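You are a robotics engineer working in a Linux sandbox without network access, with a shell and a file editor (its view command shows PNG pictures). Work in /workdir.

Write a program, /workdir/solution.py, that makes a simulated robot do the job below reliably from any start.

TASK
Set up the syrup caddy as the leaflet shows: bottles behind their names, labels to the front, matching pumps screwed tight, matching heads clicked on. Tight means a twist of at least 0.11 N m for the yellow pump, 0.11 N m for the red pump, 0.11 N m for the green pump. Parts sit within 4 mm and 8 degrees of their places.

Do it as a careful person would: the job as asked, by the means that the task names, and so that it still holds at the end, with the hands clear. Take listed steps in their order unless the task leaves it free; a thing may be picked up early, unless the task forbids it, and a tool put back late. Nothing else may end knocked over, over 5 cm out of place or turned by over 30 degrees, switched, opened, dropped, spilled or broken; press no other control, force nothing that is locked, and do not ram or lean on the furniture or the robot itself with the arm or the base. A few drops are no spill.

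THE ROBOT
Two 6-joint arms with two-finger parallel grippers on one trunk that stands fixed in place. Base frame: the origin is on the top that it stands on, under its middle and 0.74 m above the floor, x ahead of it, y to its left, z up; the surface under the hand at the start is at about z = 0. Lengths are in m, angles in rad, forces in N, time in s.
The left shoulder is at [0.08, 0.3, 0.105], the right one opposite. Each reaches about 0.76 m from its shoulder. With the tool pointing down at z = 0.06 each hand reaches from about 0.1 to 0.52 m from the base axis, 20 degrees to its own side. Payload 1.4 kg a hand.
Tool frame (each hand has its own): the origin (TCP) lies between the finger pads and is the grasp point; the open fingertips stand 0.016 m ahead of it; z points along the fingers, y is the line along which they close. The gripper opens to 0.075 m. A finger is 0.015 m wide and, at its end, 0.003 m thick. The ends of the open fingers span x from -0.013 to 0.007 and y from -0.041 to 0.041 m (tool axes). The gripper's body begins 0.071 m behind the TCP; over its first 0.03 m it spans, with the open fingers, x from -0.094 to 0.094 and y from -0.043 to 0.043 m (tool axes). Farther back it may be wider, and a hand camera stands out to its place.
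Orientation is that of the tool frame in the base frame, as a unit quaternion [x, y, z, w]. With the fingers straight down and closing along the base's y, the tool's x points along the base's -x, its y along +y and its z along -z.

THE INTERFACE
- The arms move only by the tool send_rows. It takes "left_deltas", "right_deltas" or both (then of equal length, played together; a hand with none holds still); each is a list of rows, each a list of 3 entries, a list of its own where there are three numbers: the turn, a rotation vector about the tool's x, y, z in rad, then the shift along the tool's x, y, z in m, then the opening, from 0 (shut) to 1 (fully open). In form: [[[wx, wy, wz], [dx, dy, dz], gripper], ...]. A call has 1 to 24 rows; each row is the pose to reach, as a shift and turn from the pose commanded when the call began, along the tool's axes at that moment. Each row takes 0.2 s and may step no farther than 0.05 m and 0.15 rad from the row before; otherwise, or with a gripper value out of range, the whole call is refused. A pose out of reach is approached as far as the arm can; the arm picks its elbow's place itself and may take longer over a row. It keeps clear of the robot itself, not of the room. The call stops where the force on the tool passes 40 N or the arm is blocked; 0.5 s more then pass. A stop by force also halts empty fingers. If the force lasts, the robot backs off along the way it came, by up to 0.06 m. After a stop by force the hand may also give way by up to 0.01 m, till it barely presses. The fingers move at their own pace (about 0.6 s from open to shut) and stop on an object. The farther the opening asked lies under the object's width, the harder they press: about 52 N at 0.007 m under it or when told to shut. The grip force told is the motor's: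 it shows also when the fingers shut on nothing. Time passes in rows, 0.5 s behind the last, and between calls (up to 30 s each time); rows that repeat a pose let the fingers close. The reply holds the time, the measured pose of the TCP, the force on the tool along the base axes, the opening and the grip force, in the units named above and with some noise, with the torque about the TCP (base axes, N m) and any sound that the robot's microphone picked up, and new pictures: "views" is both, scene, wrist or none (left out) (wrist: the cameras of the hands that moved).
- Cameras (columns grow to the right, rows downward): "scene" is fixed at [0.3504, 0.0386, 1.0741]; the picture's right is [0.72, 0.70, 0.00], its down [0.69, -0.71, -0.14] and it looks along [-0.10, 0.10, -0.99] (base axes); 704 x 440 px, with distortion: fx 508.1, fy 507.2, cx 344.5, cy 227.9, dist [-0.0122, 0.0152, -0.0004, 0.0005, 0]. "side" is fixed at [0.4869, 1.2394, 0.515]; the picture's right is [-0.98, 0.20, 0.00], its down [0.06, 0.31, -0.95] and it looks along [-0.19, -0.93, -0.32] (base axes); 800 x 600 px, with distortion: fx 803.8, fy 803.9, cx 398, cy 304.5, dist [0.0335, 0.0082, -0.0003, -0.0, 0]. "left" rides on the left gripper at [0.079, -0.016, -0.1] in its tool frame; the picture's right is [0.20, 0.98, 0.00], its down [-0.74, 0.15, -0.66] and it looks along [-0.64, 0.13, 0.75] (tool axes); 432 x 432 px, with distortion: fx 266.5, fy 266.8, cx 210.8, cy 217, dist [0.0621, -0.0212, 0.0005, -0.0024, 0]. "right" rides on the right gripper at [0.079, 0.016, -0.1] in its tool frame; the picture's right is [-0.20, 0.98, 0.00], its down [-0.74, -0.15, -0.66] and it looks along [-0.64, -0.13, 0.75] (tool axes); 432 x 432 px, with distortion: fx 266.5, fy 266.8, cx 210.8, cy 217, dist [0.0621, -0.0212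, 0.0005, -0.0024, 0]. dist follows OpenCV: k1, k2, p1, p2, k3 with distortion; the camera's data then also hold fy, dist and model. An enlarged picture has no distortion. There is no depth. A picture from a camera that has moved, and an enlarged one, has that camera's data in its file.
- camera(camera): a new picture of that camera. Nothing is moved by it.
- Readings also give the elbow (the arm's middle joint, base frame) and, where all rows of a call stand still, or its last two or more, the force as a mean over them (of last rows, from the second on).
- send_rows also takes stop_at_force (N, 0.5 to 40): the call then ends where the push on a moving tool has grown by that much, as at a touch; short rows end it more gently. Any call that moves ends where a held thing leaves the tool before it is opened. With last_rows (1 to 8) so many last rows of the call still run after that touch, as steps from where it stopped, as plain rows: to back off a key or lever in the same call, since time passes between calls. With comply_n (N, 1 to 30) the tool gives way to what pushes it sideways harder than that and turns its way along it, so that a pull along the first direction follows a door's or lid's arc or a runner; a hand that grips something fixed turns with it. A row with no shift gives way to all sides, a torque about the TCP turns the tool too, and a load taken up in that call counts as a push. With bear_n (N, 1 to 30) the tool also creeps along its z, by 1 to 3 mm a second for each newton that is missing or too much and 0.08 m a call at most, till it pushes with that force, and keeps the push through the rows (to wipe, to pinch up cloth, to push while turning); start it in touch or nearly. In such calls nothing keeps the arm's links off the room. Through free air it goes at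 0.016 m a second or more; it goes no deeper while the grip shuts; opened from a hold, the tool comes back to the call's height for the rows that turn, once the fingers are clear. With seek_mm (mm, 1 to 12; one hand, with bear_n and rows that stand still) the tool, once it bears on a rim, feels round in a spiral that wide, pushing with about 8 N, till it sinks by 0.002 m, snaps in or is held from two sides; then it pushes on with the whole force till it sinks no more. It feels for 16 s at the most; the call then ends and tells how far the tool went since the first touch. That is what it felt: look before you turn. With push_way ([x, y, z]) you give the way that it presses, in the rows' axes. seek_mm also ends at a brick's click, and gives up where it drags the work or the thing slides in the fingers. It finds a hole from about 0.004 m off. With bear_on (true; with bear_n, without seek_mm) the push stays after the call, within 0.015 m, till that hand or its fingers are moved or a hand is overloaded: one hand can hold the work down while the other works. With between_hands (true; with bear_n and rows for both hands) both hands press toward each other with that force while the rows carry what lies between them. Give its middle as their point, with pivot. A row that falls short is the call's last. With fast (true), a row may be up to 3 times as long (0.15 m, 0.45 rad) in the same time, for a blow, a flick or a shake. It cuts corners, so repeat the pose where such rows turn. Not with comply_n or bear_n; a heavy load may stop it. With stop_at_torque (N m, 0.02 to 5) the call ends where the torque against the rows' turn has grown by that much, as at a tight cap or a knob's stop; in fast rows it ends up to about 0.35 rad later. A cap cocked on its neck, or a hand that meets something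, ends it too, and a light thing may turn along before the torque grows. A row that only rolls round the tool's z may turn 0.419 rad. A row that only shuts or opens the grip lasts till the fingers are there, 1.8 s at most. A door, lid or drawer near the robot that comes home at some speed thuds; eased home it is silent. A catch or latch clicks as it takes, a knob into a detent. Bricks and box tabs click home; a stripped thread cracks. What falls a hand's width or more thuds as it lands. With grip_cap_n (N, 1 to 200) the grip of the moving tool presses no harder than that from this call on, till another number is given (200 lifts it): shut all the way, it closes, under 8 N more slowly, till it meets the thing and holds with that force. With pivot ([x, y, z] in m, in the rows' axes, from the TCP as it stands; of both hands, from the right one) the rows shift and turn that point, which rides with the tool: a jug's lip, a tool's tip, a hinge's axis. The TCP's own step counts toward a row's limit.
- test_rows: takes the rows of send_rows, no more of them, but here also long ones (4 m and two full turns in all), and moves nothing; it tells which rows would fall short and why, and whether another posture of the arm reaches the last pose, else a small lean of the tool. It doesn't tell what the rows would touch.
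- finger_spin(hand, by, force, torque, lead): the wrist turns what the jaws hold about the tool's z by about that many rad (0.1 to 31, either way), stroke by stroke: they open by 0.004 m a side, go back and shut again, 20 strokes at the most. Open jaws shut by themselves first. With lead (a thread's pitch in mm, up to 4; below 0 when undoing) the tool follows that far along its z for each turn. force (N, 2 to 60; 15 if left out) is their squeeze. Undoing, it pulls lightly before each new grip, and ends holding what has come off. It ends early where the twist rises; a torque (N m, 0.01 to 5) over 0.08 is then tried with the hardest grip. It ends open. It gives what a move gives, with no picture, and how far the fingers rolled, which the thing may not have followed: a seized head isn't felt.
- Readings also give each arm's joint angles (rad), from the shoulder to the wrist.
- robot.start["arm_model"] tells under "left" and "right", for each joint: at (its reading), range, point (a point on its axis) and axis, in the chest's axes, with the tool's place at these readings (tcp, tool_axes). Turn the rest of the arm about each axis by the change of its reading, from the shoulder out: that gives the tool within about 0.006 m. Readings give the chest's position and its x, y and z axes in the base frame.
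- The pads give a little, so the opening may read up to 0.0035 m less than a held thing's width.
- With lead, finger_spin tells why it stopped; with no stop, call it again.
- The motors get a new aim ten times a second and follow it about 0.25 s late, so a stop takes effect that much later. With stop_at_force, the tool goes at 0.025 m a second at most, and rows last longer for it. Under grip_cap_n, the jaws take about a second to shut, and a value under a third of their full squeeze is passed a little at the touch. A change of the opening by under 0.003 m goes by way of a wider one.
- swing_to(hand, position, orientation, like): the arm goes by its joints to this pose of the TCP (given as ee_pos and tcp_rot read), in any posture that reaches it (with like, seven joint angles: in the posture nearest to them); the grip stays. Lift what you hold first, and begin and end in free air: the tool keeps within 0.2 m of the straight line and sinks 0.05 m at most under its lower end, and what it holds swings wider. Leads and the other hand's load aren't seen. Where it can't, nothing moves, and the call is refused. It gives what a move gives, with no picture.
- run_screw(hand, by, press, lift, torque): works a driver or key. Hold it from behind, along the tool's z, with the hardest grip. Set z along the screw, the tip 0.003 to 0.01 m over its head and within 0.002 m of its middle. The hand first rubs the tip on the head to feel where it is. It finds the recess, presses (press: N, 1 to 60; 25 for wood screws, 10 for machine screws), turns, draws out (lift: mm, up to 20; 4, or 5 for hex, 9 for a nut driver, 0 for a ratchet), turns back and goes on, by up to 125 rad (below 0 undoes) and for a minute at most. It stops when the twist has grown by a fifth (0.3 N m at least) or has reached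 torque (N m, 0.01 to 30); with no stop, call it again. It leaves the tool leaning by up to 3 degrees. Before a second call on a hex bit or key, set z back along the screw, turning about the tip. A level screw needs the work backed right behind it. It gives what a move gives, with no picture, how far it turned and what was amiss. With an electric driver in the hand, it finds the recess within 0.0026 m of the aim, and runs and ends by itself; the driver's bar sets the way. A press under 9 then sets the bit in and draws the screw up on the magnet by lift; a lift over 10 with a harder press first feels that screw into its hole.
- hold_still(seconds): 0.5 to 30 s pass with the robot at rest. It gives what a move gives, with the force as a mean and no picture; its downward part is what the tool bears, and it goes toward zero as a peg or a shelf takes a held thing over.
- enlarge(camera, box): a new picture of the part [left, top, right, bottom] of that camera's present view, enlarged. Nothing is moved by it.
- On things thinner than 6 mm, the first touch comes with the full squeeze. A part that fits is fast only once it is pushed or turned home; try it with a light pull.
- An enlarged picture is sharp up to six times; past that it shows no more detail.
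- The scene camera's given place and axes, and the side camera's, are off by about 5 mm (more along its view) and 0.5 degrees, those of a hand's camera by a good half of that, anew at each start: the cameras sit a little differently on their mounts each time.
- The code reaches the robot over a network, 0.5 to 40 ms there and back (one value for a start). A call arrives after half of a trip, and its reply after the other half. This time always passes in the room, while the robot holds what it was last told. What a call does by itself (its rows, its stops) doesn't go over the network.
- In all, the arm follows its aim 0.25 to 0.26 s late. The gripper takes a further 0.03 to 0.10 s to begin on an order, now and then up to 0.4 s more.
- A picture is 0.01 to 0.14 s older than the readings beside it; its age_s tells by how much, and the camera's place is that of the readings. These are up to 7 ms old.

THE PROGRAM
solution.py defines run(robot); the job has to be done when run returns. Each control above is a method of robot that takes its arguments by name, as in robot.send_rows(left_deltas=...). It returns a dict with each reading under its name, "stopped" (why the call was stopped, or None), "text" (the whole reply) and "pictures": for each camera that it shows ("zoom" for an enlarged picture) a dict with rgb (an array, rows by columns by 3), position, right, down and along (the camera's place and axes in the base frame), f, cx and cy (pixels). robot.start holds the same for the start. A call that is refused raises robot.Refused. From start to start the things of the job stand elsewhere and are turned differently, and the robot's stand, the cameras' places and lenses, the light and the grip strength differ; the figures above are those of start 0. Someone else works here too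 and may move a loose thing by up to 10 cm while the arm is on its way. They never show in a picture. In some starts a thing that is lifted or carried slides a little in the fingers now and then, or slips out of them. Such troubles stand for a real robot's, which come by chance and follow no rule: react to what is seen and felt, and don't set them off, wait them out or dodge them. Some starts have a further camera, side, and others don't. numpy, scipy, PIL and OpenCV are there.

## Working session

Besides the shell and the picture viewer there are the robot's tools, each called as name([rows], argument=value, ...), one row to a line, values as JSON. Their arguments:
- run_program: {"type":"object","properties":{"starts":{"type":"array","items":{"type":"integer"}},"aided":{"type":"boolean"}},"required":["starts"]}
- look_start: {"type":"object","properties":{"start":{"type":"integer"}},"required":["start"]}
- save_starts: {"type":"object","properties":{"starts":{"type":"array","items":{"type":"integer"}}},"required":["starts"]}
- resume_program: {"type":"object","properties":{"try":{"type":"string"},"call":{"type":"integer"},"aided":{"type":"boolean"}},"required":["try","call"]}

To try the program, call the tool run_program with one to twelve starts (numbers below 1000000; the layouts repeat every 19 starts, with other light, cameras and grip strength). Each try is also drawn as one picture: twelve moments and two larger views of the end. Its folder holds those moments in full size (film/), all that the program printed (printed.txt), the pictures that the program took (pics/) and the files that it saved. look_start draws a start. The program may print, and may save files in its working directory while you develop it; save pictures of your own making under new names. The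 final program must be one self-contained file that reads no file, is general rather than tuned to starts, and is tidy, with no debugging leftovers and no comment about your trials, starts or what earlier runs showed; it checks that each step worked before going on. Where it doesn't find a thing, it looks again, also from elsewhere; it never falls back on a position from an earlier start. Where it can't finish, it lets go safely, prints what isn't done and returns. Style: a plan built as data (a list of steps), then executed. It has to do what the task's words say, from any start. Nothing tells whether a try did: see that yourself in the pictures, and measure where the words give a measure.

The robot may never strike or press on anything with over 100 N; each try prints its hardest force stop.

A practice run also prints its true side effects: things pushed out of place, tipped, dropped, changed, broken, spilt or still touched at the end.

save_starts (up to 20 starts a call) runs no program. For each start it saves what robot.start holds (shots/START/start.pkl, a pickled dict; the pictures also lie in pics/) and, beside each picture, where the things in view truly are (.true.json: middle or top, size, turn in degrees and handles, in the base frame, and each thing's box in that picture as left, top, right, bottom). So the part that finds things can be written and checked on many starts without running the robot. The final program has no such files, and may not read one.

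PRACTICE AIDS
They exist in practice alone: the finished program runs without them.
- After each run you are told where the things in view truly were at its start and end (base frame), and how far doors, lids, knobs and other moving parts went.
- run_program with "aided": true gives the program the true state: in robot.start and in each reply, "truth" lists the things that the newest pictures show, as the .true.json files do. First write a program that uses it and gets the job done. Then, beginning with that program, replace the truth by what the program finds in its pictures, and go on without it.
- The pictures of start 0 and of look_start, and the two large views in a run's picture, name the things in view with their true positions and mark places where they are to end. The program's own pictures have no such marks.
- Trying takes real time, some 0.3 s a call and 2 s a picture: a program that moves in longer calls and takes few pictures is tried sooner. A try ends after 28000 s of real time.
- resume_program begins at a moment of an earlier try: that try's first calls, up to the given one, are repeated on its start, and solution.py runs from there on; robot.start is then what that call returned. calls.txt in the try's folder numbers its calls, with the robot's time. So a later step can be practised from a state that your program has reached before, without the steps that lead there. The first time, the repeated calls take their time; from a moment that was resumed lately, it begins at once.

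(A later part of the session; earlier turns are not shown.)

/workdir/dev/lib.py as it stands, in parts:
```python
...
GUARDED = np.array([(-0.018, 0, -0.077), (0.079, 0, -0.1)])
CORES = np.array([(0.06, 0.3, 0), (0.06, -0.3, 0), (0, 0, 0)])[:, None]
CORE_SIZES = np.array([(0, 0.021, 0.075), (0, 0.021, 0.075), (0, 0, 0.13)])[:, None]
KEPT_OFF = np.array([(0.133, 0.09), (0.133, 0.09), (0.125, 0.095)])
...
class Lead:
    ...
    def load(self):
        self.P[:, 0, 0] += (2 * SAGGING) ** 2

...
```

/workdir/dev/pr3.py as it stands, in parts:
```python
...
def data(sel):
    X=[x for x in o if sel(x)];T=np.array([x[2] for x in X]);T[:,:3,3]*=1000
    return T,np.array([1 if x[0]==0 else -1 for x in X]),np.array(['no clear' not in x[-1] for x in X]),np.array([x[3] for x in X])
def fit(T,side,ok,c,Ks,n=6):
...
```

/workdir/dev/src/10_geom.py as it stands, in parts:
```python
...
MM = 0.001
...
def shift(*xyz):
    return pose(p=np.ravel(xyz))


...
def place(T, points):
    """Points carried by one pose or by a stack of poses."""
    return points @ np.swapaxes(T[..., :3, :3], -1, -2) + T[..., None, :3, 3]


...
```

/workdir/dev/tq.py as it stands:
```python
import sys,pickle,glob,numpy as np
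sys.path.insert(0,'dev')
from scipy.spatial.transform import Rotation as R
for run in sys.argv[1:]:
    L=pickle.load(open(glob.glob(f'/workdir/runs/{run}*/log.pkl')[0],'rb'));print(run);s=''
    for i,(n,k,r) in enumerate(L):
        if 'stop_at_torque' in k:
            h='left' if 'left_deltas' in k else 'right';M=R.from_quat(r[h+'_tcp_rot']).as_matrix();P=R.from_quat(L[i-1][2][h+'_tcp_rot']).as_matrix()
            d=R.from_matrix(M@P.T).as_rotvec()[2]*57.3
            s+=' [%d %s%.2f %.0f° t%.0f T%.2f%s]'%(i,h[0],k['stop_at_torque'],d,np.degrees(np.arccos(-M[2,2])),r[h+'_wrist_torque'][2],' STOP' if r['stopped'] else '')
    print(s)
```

```bash
cd /workdir/dev; cat > pr4.py <<'E'
from pr3 import *
o3=pickle.load(open('runs/026_start6/probe3.pkl','rb'))
T,s,ok,q=data(lambda x:x[1]==0);T=list(T);s=list(s);ok=list(ok)
for x in o3:
    def add(d,good):
        M=shift(np.array([-.7,.71,0])*d*MM)@x[8];M[:3,3]*=1000;T.append(M);s.append(1 if x[0]=='left' else -1);ok.append(good)
    if x[7]>=0: add(x[7],True)
    if 'no clear' in x[-1] and 'other arm' not in x[-1]: add(max(x[7]+3,0) if x[7]>=0 else 0,False)
T,s,ok=map(np.array,(T,s,ok));print(len(T),ok.sum())
P=place(T*np.r_[1,1,1,1]/np.array([[1,1,1,1000]]*3+[[1,1,1,1]]),GUARDED)[:,None];g=(norm(np.maximum(abs(P-CORES)-CORE_SIZES,0),axis=-1)-KEPT_OFF).min((1,2))*1e3
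print('now: bad',np.sort(g[~ok&(g>0)])[::-1][:10],(~ok&(g>0)).sum(),'ok',np.sort(g[ok&(g<0)])[:10],(ok&(g<0)).sum())
fit(T,s,ok,np.array([60,300,0]),eval(sys.argv[1]),3)
E
timeout 560 python3 pr4.py 2,3 > /tmp/a & timeout 560 python3 pr4.py 4,5 > /tmp/b; wait; cat /tmp/a /tmp/b; cd ..; for s in 101 45 39; do python3 dev/tq.py 029_start$s | grep -oE "(\[[^]]*\] ){3}\[[^]]*(T0\.[3-9][0-9]|STOP)[^]]*\]" | cut -c1-200; done
```

```text
2467 911
now: bad [64. 28. 27. 27. 25. 23. 21. 20. 20. 19.] 322 ok [-43. -38. -38. -35. -35. -35. -35. -35. -35. -34.] 471
2 1607.3 [-10.  57. -38.  81. -19. -48. -45.  88. -69.   1.  46.  58.  68.] 
  bad with gap>0 [106.  92.  86.  85.  84.  83.  81.  81.  80.  78.  76.  75.  74.  73.] 279 ok with gap<0 [-54. -54. -53. -51. -50. -46. -45. -35. -33. -31. -28. -26. -24. -22.] 225
3 1787.0 [-20.  55. -60.  95.  59. -53. -81.  81. -29. -35. -22.  88. -33.  -0.  79.  33.  22.] 
  bad with gap>0 [55. 55. 44. 43. 42. 40. 38. 38. 38. 34. 34. 32. 31. 30.] 232 ok with gap<0 [-49. -47. -47. -41. -41. -40. -40. -39. -39. -38. -35. -35. -35. -35.] 294
2467 911
now: bad [64. 28. 27. 27. 25. 23. 21. 20. 20. 19.] 322 ok [-43. -38. -38. -35. -35. -35. -35. -35. -35. -34.] 471
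4 1147.8 [  -7.   54.  -27.   74.  129.  -32.  -68.   55.  -12.  -37.  -18.   73.  -37.   -7. -137.  144.   -3.   80.   46.   59.   -0.] 
  bad with gap>0 [82. 49. 45. 44. 43. 43. 43. 42. 41. 38. 38. 37. 34. 32.] 191 ok with gap<0 [-38. -35. -30. -27. -24. -23. -22. -20. -15. -14. -14. -14. -13. -12.] 191
[933 l0.24 -2° t2 T0.23] [934 l0.24 -2° t3 T0.22] [935 l0.24 -2° t2 T0.26] [936 l0.24 -0° t3 T0.43]
[1030 l0.24 -2° t2 T0.21] [1031 l0.24 -2° t2 T0.24] [1032 l0.24 -2° t2 T0.22] [1033 l0.24 -2° t1 T0.30]
[1145 l0.24 -2° t2 T0.25] [1146 l0.24 -2° t2 T0.22] [1147 l0.24 -2° t2 T0.25] [1148 l0.24 -0° t2 T0.52]
[743 l0.24 -2° t1 T0.21] [744 l0.24 -2° t1 T0.23] [745 l0.24 -2° t1 T0.23] [746 l0.24 -1° t1 T0.37]
[831 l0.24 -2° t1 T0.19] [832 l0.24 -2° t1 T0.22] [833 l0.24 -2° t1 T0.22] [834 l0.24 -1° t1 T0.37]
[504 r0.24 -2° t2 T0.21] [505 r0.24 -2° t2 T0.22] [506 r0.24 -2° t3 T0.20] [507 r0.24 -1° t2 T0.30]
[578 r0.13 -65° t2 T0.06] [589 r0.13 -144° t3 T0.04] [590 r0.13 -65° t2 T0.02] [601 r0.13 -82° t2 T-0.03 STOP]
[609 r0.24 -7° t2 T0.18] [610 r0.24 -2° t2 T0.21] [611 r0.24 -2° t2 T0.21] [612 r0.24 -0° t2 T0.46]
[705 r0.24 -1° t2 T0.23] [706 r0.24 -2° t2 T0.26] [707 r0.24 -2° t2 T0.23] [708 r0.24 -1° t2 T0.41]
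```

```bash
cd /workdir; ls; ls dev dev/src runs | head -150; wc -l dev/src/*.py; cat dev/build.py dev/ed.py dev/r2.py dev/harness.py
```

```text
dev
m.png
pics
runs
shots
solution.py
start0
dev:
build.py
calls.py
data.py
e.py
e1.py
e2.py
e3.py
e4.py
e5.py
e6.py
ed.py
f1.py
f2.py
f3.py
f4.py
f5.py
faces.py
fs.py
fs2.py
harness.py
k0.py
kin.py
lab.py
lay.py
lib.py
log.py
m.png
m0.png
m1.png
mont.py
o.pkl
p1.py
p10.py
p11.py
p12.py
p13.py
p14.py
p2.py
p3.py
p4.py
p5.py
p6.py
p7.py
p8.py
p9.py
pr.py
pr2.py
pr3.py
pr4.py
r1.py
r2.py
r3.py
r4.py
r5.py
r51.py
r52.py
r53.py
r54.py
r55.py
r6.py
r7.py
rect.py
replay.py
sc0.png
sc1.png
sc2.png
sc3.png
sd0.png
sd1.png
sd2.png
sl.py
src
src_v1
sum.py
sum2.py
t.py
t2.py
t3.py
t4.py
tq.py
util.py
v1.py
vis0.py
x1.py
x2.py
x3.py
x4.py
x5.py

dev/src:
00_head.py
10_geom.py
15_belief.py
20_shapes.py
30_vision.py
35_reading.py
40_arm.py
50_paths.py
60_world.py
65_survey.py
70_grasps.py
80_job.py
90_plan.py

runs:
002_start1
003_start1
005_start0
006_start15
007_start0
007_start1
007_start8
008_start12
009_start0
010_start8
011_start8
012_start8
013_start8
014_start8
015_start8
016_start2
016_start4
017_start2
017_start4
017_start5
017_start7
018_start2
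018_start6
019_start38
019_start39
019_start40
019_start41
019_start42
019_start43
019_start44
019_start45
019_start46
019_start47
019_start48
019_start49
020_start6
021_start6
022_start50
022_start51
022_start52
022_start53
022_start54
022_start55
022_start56
    11 dev/src/00_head.py
   101 dev/src/10_geom.py
    79 dev/src/15_belief.py
   233 dev/src/20_shapes.py
   309 dev/src/30_vision.py
    55 dev/src/35_reading.py
   251 dev/src/40_arm.py
   163 dev/src/50_paths.py
   295 dev/src/60_world.py
   146 dev/src/65_survey.py
   153 dev/src/70_grasps.py
   527 dev/src/80_job.py
    51 dev/src/90_plan.py
  2374 total
import glob,sys
def source(upto='99'):
    return ''.join(open(f).read() for f in sorted(glob.glob('/workdir/dev/src/*.py')) if f.split('/')[-1][:2]<=upto)
if __name__=='__main__':
    s=source()
    open('/workdir/dev/lib.py','w').write(s)
    for f in sys.argv[1:]: s+='\n'+open('/workdir/dev/'+f).read()
    open('/workdir/solution.py','w').write(s)
def sub(f,a,b,n=1):
    f='/workdir/dev/src/'+f.replace('.py','')+'.py' if '/' not in f and f[0].isdigit() else f
    s=open(f).read();assert a in s,(f,a);open(f,'w').write(s.replace(a,b,n))
def cut(f,a,b,new):
    """replace from a up to (not including) b; b None = end"""
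    f='/workdir/dev/src/'+f.replace('.py','')+'.py' if '/' not in f and f[0].isdigit() else f
    s=open(f).read();i=s.index(a);j=len(s) if b is None else s.index(b,i+1);open(f,'w').write(s[:i]+new+s[j:])
import traceback,re
LINES=[]
def say(*a): LINES.append(' '.join(str(x) for x in a))
def ab(n): return ''.join(w[0] for w in n.split())
_look=World.look;_fit=Fit.__init__;FITS=[]
def fit_(s,*a,**k): _fit(s,*a,**k);FITS.append(s)
Fit.__init__=fit_
def look_(W,arm,watched=(),focus=None):
    c=arm.at;n=len(W.robot.L);FITS.clear();was=[t.local for t in watched];s=_look(W,arm,watched,focus);tr=truth_things(W.robot.L[n][2].get('truth') or [])
    w=[]
    for t,b in zip(watched,was):
        f=[f for f in FITS if list(f.support)==[t.name]]
        w.append('%s[%s] d%s'%(ab(t.name),' '.join('%.2f'%x.merit for x in f),sh(twist(b,t.local)))+(' e%s'%sh(twist(tr[t.name].at,t.at))[[0,1,2,5]] if t.name in tr else ''))
    say('  #%d'%(len(W.robot.L)-1),sh(twist(c,arm.at))[:3],' '.join('%s%.0f'%(ab(n),100*v) for n,v in FITS[0].support.items()),'|',' '.join(w));return s
World.look=look_
def run(robot):
    R=Log(robot);W=World(R)
    try: execute(W)
    except Exception: print(traceback.format_exc()[-600:])
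    finally:
        tr=truth_things(robot.camera(camera='scene').get('truth') or [])
        if 'caddy' in tr:
            c=inv(tr['caddy'].at);say('END',' '.join('%s%s'%(ab(n),sh(twist(np.eye(4),c@t.at))[[0,1,2,5]]) for n,t in tr.items() if t.colour))
        R.save();open('say.txt','w').write(re.sub(r'(?<=\[) +| +(?= )|(?<=\d)\.(?=[ \]])','','\n'.join(LINES)))
def truth_things(tr):
    out={}
    for t in tr:
        n=t['name'];c=np.array(t['centre'],float);y=t['yaw']*DEG
        col=[v for k,v in dict(vanilla='yellow',cherry='red',mint='green',yellow='yellow',red='red',green='green').items() if k in n]
        col=col[0] if col else None
        kind=n.split()[-1]
        if kind not in('leaflet','caddy','bottle','pump','head','stand'): continue
        if kind=='leaflet': T=upright(c,y)@pose(rot(0,-30*DEG),(0,-.093,-c[2]))
        else: T=upright(c,y)@shift({'caddy':(0,0,-.018),'bottle':(0,0,-.062),'pump':(0,0,.023),'head':(0,.012,-.011),'stand':(0,0,-.056)}[kind])
        th=Thing(kind,col,T);th.tilt=t.get('tilt');out[th.name]=th
    return out
def sh(t): return np.r_[t[:3]*1000,t[3:]/DEG].round(1)
def seed(W,tr):
    for t in truth_things(tr).values(): W.add(t,spread(2,0.3,0.2,1.5) if t.kind!='pump' else spread(2,.6,1,.01))
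class Fake:
    def __init__(s,st): s.start=st
```

```bash
cd /workdir/dev/src; cat 00_head.py 10_geom.py 15_belief.py 20_shapes.py
```

```text
import copy
from collections import Counter, namedtuple
from itertools import islice, permutations, product

import cv2
import numpy as np
from numpy.linalg import inv, norm
from scipy.linalg import block_diag
from scipy.spatial import ConvexHull
from scipy.spatial.transform import Rotation


# ---------------------------------------------------------------- poses

DEG = np.pi / 180
MM = 0.001
UP = np.array([0.0, 0.0, 1.0])


def rot(axis, angle):
    """Rotation matrices about a coordinate axis (0, 1 or 2)."""
    angle = np.asarray(angle, float)
    i, j = (axis + 1) % 3, (axis + 2) % 3
    R = np.zeros(angle.shape + (3, 3))
    R[..., axis, axis] = 1
    R[..., i, i] = R[..., j, j] = np.cos(angle)
    R[..., j, i] = np.sin(angle)
    R[..., i, j] = -np.sin(angle)
    return R


def pose(R=np.eye(3), p=(0, 0, 0)):
    T = np.zeros(np.broadcast_shapes(np.shape(R)[:-2], np.shape(p)[:-1]) + (4, 4))
    T[..., :3, :3], T[..., :3, 3], T[..., 3, 3] = R, p, 1
    return T


def shift(*xyz):
    return pose(p=np.ravel(xyz))


def upright(p, yaw):
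    return pose(rot(2, yaw), p)


def raised(T, height):
    return pose(p=np.multiply.outer(height, UP)) @ T


def spun(at, step=15):
    """A pose in all its turns about its own z, so many degrees apart."""
    return at @ pose(rot(2, np.arange(0, 360, step) * DEG))


def yaw_of(T):
    return np.arctan2(T[1, 0] - T[0, 1], T[0, 0] + T[1, 1])


def level(T):
    return upright(T[:3, 3], yaw_of(T))


def lean_of(T):
    return np.arccos(np.clip(T[2, 2], -1, 1))


def wrap(angle, period=2 * np.pi):
    return (angle + period / 2) % period - period / 2


def unit(v):
    return v / np.maximum(norm(v, axis=-1, keepdims=True), 1e-12)


def place(T, points):
    """Points carried by one pose or by a stack of poses."""
    return points @ np.swapaxes(T[..., :3, :3], -1, -2) + T[..., None, :3, 3]


def nudge(T, twist):
    """T shifted by twist[:3] and turned about its own origin by twist[3:], in outer axes."""
    return pose(Rotation.from_rotvec(twist[..., 3:]).as_matrix() @ T[:3, :3], T[:3, 3] + twist[..., :3])


def twist(A, B):
    """The nudge that takes A to B."""
    return np.r_[B[:3, 3] - A[:3, 3], Rotation.from_matrix(B[:3, :3] @ A[:3, :3].T).as_rotvec()]


def between(A, B, step=0.02, turn=0.1):
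    """Evenly spaced poses after A, up to B."""
    way = twist(A, B)
    count = int(max(norm(way[:3]) / step, norm(way[3:]) / turn)) + 1
    return nudge(A, np.arange(1, count + 1)[:, None] / count * way)


def lever(arm):
    """How a nudge about one point shows at another that lies so far from it."""
    L = np.eye(6)
    L[:3, 3:] = np.cross(np.eye(3), arm).T
    return L


def doubt_between(doubt, A, B):
    """The covariance of pose B as seen from pose A, from the joint covariance of the two."""
    apart = np.c_[-lever(B[:3, 3] - A[:3, 3]), np.eye(6)]
    return apart @ doubt @ apart.T


def spread(xy, z, lean, yaw):
    """Covariance of a nudge, from deviations in mm and degrees."""
    return np.diag(np.r_[np.array([xy, xy, z]) * MM, np.array([lean, lean, yaw]) * DEG] ** 2)


# ---------------------------------------------------------------- what is known, and how surely

class Body:
    """A frame that rides on its parent, or else stands in the room."""

    def __init__(self, local=None, parent=None):
        self.local, self.parent = local, parent

    @property
    def at(self):
        return self.local if self.parent is None else self.parent.at @ self.local

    def rides_on(self, other):
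        return self.parent is not None and (self.parent is other or self.parent.rides_on(other))

    def effect(self):
        """How this body's own errors nudge it, in the room's axes."""
        return np.kron(np.eye(2), np.eye(3) if self.parent is None else self.parent.at[:3, :3])

    def correct(self, error):
        self.local = nudge(self.local, error)


class Belief:
    """One Gaussian over the errors of all bodies: things, cameras and the arms' joints."""

    def __init__(self):
        self.rows, self.P = {}, np.zeros((0, 0))

    def reset(self, body, covariance):
        if body not in self.rows:
            self.rows[body] = np.arange(len(covariance)) + len(self.P)
            self.P = np.pad(self.P, (0, len(covariance)))
        self.fade(self.rows[body], 0.0, covariance)

    def fade(self, rows, kept, covariance):
        self.P[rows] *= kept
        self.P[:, rows] *= kept
        self.P[np.ix_(rows, rows)] += covariance

    def loosen(self, body, covariance):
        self.fade(self.rows[body], 1.0, covariance)

    def put(self, body, parent, local, covariance):
        body.parent, body.local = parent, local
        self.reset(body, covariance)

    def effects(self, bodies):
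        H = np.zeros((len(bodies), 6, len(self.P)))
        for rows, body in zip(H, bodies):
            origin, link = body.at[:3, 3], body
            while link is not None:
                rows[:, self.rows[link]] = lever(origin - link.at[:3, 3]) @ link.effect()
                link = link.parent
        return H.reshape(-1, len(self.P))

    def doubt(self, bodies):
        H = self.effects(bodies)
        return H @ self.P @ H.T + 1e-10 * np.eye(len(H))

    def turn(self, camera, angle, point):
        """Shift the estimates so that a camera sees the point as if it were turned by that rotation vector."""
        ray = point - camera.at[:3, 3]
        seen = np.c_[np.cross(np.eye(3), ray) / (ray @ ray), np.eye(3)]
        doubt = self.doubt([camera])
        self.learn([camera], doubt @ seen.T @ np.linalg.solve(seen @ doubt @ seen.T, angle))

    def learn(self, bodies, nudges, covariance=None):
        """Take over that these bodies are really nudged so, with that covariance left."""
        H, before = self.effects(bodies), self.doubt(bodies)
        gain = np.linalg.solve(before, H @ self.P).T
        if covariance is not None:
            self.P -= gain @ (before - covariance) @ gain.T
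            self.P = (self.P + self.P.T) / 2
        errors = gain @ nudges
        for body, rows in self.rows.items():
            body.correct(errors[rows])


# ---------------------------------------------------------------- shapes of the things

PAINTS = ('yellow', 'red', 'green', 'dark', 'white', 'any')
COLOURS = PAINTS[:3]
OWN = 'own'


class Solid:
    """The convex hull of some points (mm), swollen by a radius. Without a paint it only hides and blocks."""

    def __init__(self, points, paint=None, radius=0.0, trust=1.0, foot=None, turned=False):
        points = np.asarray(points, float) * MM
        self.centre, self.half = (points.max(0) + points.min(0)) / 2, np.ptp(points, axis=0) / 2 + radius * MM
        self.corner = self.half[0] if turned else radius * MM
        hull = ConvexHull(points)
        self.points = points[hull.vertices]
        self.planes = np.unique(hull.equations.round(6), axis=0) - [0, 0, 0, radius * MM]
        self.paint, self.radius, self.trust = paint, radius * MM, trust
        self.foot = -np.inf if foot is None else foot * MM
        self.middle = self.points.mean(0)
        self.reach = norm(self.points - self.middle, axis=1).max() + self.radius

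    def rim(self, eye):
        """Starts and ends of the pieces of the silhouette from that eye."""
        ahead = unit(self.middle - eye)
        across = unit(np.cross(ahead, [0.31, 0.57, 0.76]))
        rays = self.points - eye
        flat = rays @ np.c_[across, np.cross(ahead, across)] / np.maximum(rays @ ahead, 1e-3)[:, None]
        order = cv2.convexHull((flat * 1000).astype(np.float32), returnPoints=False).ravel()
        return self.points[order], self.points[np.roll(order, -1)]

    def distance(self, points):
        """Signed distance to the upright box or cylinder around this solid."""
        out = abs(points - self.centre) - self.half
        x, y = out[:, 0] + self.corner, out[:, 1] + self.corner
        side = np.hypot(np.maximum(x, 0), np.maximum(y, 0)) + np.minimum(np.maximum(x, y), 0) - self.corner
        return np.hypot(np.maximum(side, 0), np.maximum(out[:, 2], 0)) + np.minimum(np.maximum(side, out[:, 2]), 0)

    def hides(self, eye, points, margin):
        """Whether the sight line from the eye to each point passes through this solid."""
        height = self.planes[:, :3] @ eye + self.planes[:, 3] - margin
        slope = (points - eye) @ self.planes[:, :3].T
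        cut = -height / np.where(abs(slope) < 1e-12, 1e-12, slope)
        enter = np.where(slope < 0, cut, 0).max(1)
        leave = np.where(slope >= 0, cut, 1).min(1)
        return (enter < leave) & (enter < 1)


def block(x, y, z, paint=None, radius=0.0, **more):
    corners = [(a, b, c) for a in (x[0] + radius, x[1] - radius) for b in (y[0] + radius, y[1] - radius)
               for c in (z[0] + radius, z[1] - radius)]
    return Solid(corners, paint, radius, **more)


def lathe(profile, paint=None, radius=0.0, sides=32, **more):
    """A round solid from (radius, height) pairs."""
    turn = np.arange(sides) * 2 * np.pi / sides
    rings = [np.c_[r * np.cos(turn), r * np.sin(turn), np.full(sides, z)] for r, z in profile]
    return Solid(np.vstack(rings), paint, radius, turned=True, **more)


class Frame:
    """A closed line (mm) on a face, anticlockwise as seen from outside: a label, a plate or a pocket's rim."""

    def __init__(self, corners, paint, trust=1.0, least=0.15):
        self.points = np.asarray(corners, float) * MM
        self.middle = self.points.mean(0)
        self.facing = unit(np.cross(self.points[1] - self.points[0], self.points[2] - self.points[1]))
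        self.paint, self.trust, self.least, self.radius, self.foot = paint, trust, least, 0.0, -np.inf

    def rim(self, eye):
        seen = len(self.points) if unit(eye - self.middle) @ self.facing > self.least else 0
        return self.points[:seen], np.roll(self.points, -1, 0)[:seen]


def plate(x, y, z, paint, **more):
    return Frame([(x[0], y, z[0]), (x[1], y, z[0]), (x[1], y, z[1]), (x[0], y, z[1])], paint, **more)


def patch(x, y, z, paint, **more):
    return Frame([(x[0], y[0], z), (x[1], y[0], z), (x[1], y[1], z), (x[0], y[1], z)], paint, **more)


def ring(r, z, paint, facing=1, **more):
    turn = facing * np.arange(32) * np.pi / 16
    return Frame(np.c_[r * np.cos(turn), r * np.sin(turn), np.full(32, z)], paint, **more)


# Every thing has z up and its front (names, label, spout) toward -y.
SLOT_PITCH = 0.09
SLOT_FLOOR = 0.009
CADDY_HEIGHT = 0.036
BOTTLE_HEIGHT = 0.124
COLLAR_HEIGHT = 0.020
TUBE_LENGTH = 0.092
PUMP_LOOSE = 0.116
PUMP_TIGHT = 0.110
HEAD_SEAT = 0.0355
HEAD_HEIGHT = 0.021
STAND_HEIGHT = 0.112
STAND_PITCH = 0.062
LEAFLET_LEAN = 30 * DEG

SHAPES = {
    'caddy': [block((-135, 135), (-40, 40), (0, 36), 'dark', 1.5, foot=5)]
    + [patch((x - 27.2, x + 27.2), (-27.2, 27.2), 35.8, 'any', trust=0.3) for x in (-90, 0, 90)]
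    + [plate((x - 36, x + 36), -40.3, (9.6, 32), 'any', trust=0.5, least=0.25) for x in (-90, 0, 90)],
    'bottle': [block((-24.6, 24.6), (-24.6, 24.6), (0.3, 90), OWN, 6.0, trust=0.5),
               lathe([(22, 90), (14, 106)]), lathe([(13, 106), (13, 124)], 'any', trust=0.3),
               ring(16.5, 109.7, 'any', trust=0.5), ring(13, 124, 'any', trust=0.5), ring(10.5, 124, 'any', trust=0.5),
               Frame([(-21, -24.7, 85), (21, -24.7, 85), (24.7, -21, 85), (24.7, 21, 85), (21, 24.7, 85),
                      (-21, 24.7, 85), (-24.7, 21, 85), (-24.7, -21, 85)], OWN, trust=0.5, least=0.85)],
    'pump': [lathe([(17.3, 0), (17.3, 18.5), (15.8, 20)], OWN),
             lathe([(8.5, 20), (8.5, 35.5)], 'any', trust=0.5),
             lathe([(4.5, 35.5), (4.5, 44), (3, 46)], 'any', trust=0.5),
             lathe([(8.5, 0), (8.5, -12), (2.75, -24)]),
             lathe([(2.75, -24), (2.75, -89), (1.8, -92)], 'any', sides=16)],
    'head': [lathe([(11.9, 0), (11.9, 19), (10.3, 20.8)], OWN),
             block((-3.8, 3.8), (-35.9, -8), (12.3, 19.2), OWN, 1.5), ring(6, 0, 'any', facing=-1, least=0.5)],
    'stand': [block((-100, 100), (-25, 25), (109, 112), 'any'), block((-100, 100), (-40, 40), (0, 3), 'any'),
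              block((-100, -97), (-25, 25), (3, 109), 'any'), block((97, 100), (-25, 25), (3, 109), 'any')],
    'leaflet': [block((-210, 210), (0, 3), (0, 305), 'white')],
    'wall': [block((-1500, 1500), (115, 300), (0, 900))],
    'foot': [lathe([(42, 0), (42, 140)]), block((-40, 40), (-100, 100), (0, 6))],
    'post': [lathe([(50, 0), (50, 105)]), lathe([(34, 105), (34, 150)])],
    'pole': [lathe([(24, 0), (24, 900)], sides=12)],
    'upper arm': [block((-38, 38), (-45, 45), (-35, 300))],
    'forearm': [block((-35, 280), (-40, 40), (-35, 95))],
    'wrist': [block((-35, 102), (-36, 36), (-38, 38)), block((-35, 50), (-40, 40), (30, 108))],
    'hand': [block((-94, 10), (-62, 62), (-88, -50)), block((-76, -12), (-32, 32), (-170, -85)),
             block((-50, 8), (-52, 52), (-50, 16)), block((-15, 105), (-36, 36), (-132, -85))],
}

# How things rest on the table after a fall, each about the point where it is best taken.
FALLEN = {
    'lying bottle': pose(rot(1, 90 * DEG), (-0.066, 0, 0.0246)),
    'lying pump': pose(rot(1, 87 * DEG), (-0.0125, 0, 0.017)),
    'left-side head': pose(rot(0, 13 * DEG) @ rot(1, 90 * DEG), (-0.0104, 0, 0.0119)),
    'right-side head': pose(rot(0, 13 * DEG) @ rot(1, -90 * DEG), (0.0104, 0, 0.0119)),
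    'upturned head': pose(rot(1, 180 * DEG), (0, 0, 0.0208)),
}


class Thing(Body):
    """A body with the shape of some kind of thing, in some colour; its stance is its kind unless it has fallen."""

    def __init__(self, kind, colour=None, local=None, parts=None):
        super().__init__(local)
        self.kind, self.colour, self.stance = kind, colour, kind
        self.parts = SHAPES[kind] if parts is None else parts
        self.name, self.origin = f'{colour} {kind}' if colour else kind, None

    def moved(self, at, stance=None):
        twin = Thing(self.kind, self.colour, at, self.parts)
        twin.stance = stance or self.stance
        return twin

    def rest(self):
        """Its pose when it rests on the table's origin."""
        return FALLEN.get(self.stance, np.eye(4))

    def resting(self, at):
        """That pose of it, rid of any lean that its stance doesn't have."""
        return level(at @ inv(self.rest())) @ self.rest()

    def solids(self):
        return [part for part in self.parts if isinstance(part, Solid)]

    def outline(self, eye, step, others=()):
        """Points on the edges seen from the eye, their outward normals, paints and trusts."""
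        at = self.at
        local = place(inv(at), eye[None])[0]
        found = [np.zeros((0, 9))]
        for part in self.parts:
            if part.paint is None:
                continue
            starts, ends = part.rim(local)
            if not len(starts):
                continue
            lengths = norm(ends - starts, axis=1)
            passed = np.cumsum(lengths)
            count = int(np.clip(passed[-1] / step, 12, 240))
            along = (np.arange(count) + 0.5) * passed[-1] / count
            k = np.searchsorted(passed, along)
            tangents = unit(ends - starts)[k]
            points = ends[k] - tangents * (passed[k] - along)[:, None]
            normals = unit(np.cross(tangents, points - local))
            normals *= np.sign(((points - part.middle) * normals).sum(1))[:, None]
            points = points + part.radius * normals
            seen = points[:, 2] > part.foot
            paints = np.full(count, PAINTS.index(self.colour if part.paint == OWN else part.paint))
            trusts = np.full(count, part.trust)
            for solid in self.solids():
                if solid is not part and solid.paint is not None:
                    seen &= ~solid.hides(local, points + 0.0012 * unit(local - points), 0.0)
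                    if solid.paint == part.paint == OWN:
                        same = solid.hides(local, local + 2 * (points - local), 0.0005)
                        paints[same], trusts[same] = PAINTS.index('any'), 0.1 * part.trust
            found.append(np.c_[points, normals, paints, trusts, np.full(count, self.parts.index(part))][seen])
        rows = np.vstack(found)
        points, normals = place(at, rows[:, :3]), rows[:, 3:6] @ at[:3, :3].T
        seen = ~hidden(eye, points, others)
        return points[seen], normals[seen], rows[seen, 6].astype(int), rows[seen, 7], rows[seen, 8].astype(int)


def fingers(opening):
    """The fingers and their rails as the hand's camera sees them."""
    tip = [(-6.2, 0, 16), (-6.2, 2, 16), (6, 0, 16), (6, 2.8, 16), (-40.3, 1, -25), (-40.3, 3, -25), (6.4, 1, -25),
           (6.4, 10, -25), (4.4, 10, -25)]
    root = [(-34, 1, -18), (-34, 5, -18), (6.4, 1, -18), (6.4, 9, -18), (-70, 2, -55), (-70, 12, -55), (9, 2, -55),
            (9, 24, -55)]
    parts = [block((-94, 12), (-70, 70), (-85, -53))]
    for side in (-1, 1):
        tip_at, root_at = ((np.array(points) + [0, opening / MM / 2, 0]) * [1, side, 1] for points in (tip, root))
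        parts += [Solid(tip_at, 'dark', foot=-16), Solid(root_at)]
    return parts


def hidden(eye, points, things, margin=0.001):
    """Whether any of the things stands between the eye and each point."""
    covered = np.zeros(len(points), bool)
    rays = unit(points - eye)
    for thing in things:
        at = thing.at
        back = inv(at)
        local_eye, local_points = place(back, eye[None])[0], place(back, points)
        for solid in thing.solids():
            near = norm(np.cross(rays, place(at, solid.middle[None])[0] - eye), axis=1) < solid.reach + margin
            if near.any():
                covered[near] |= solid.hides(local_eye, local_points[near], margin)
    return covered
```

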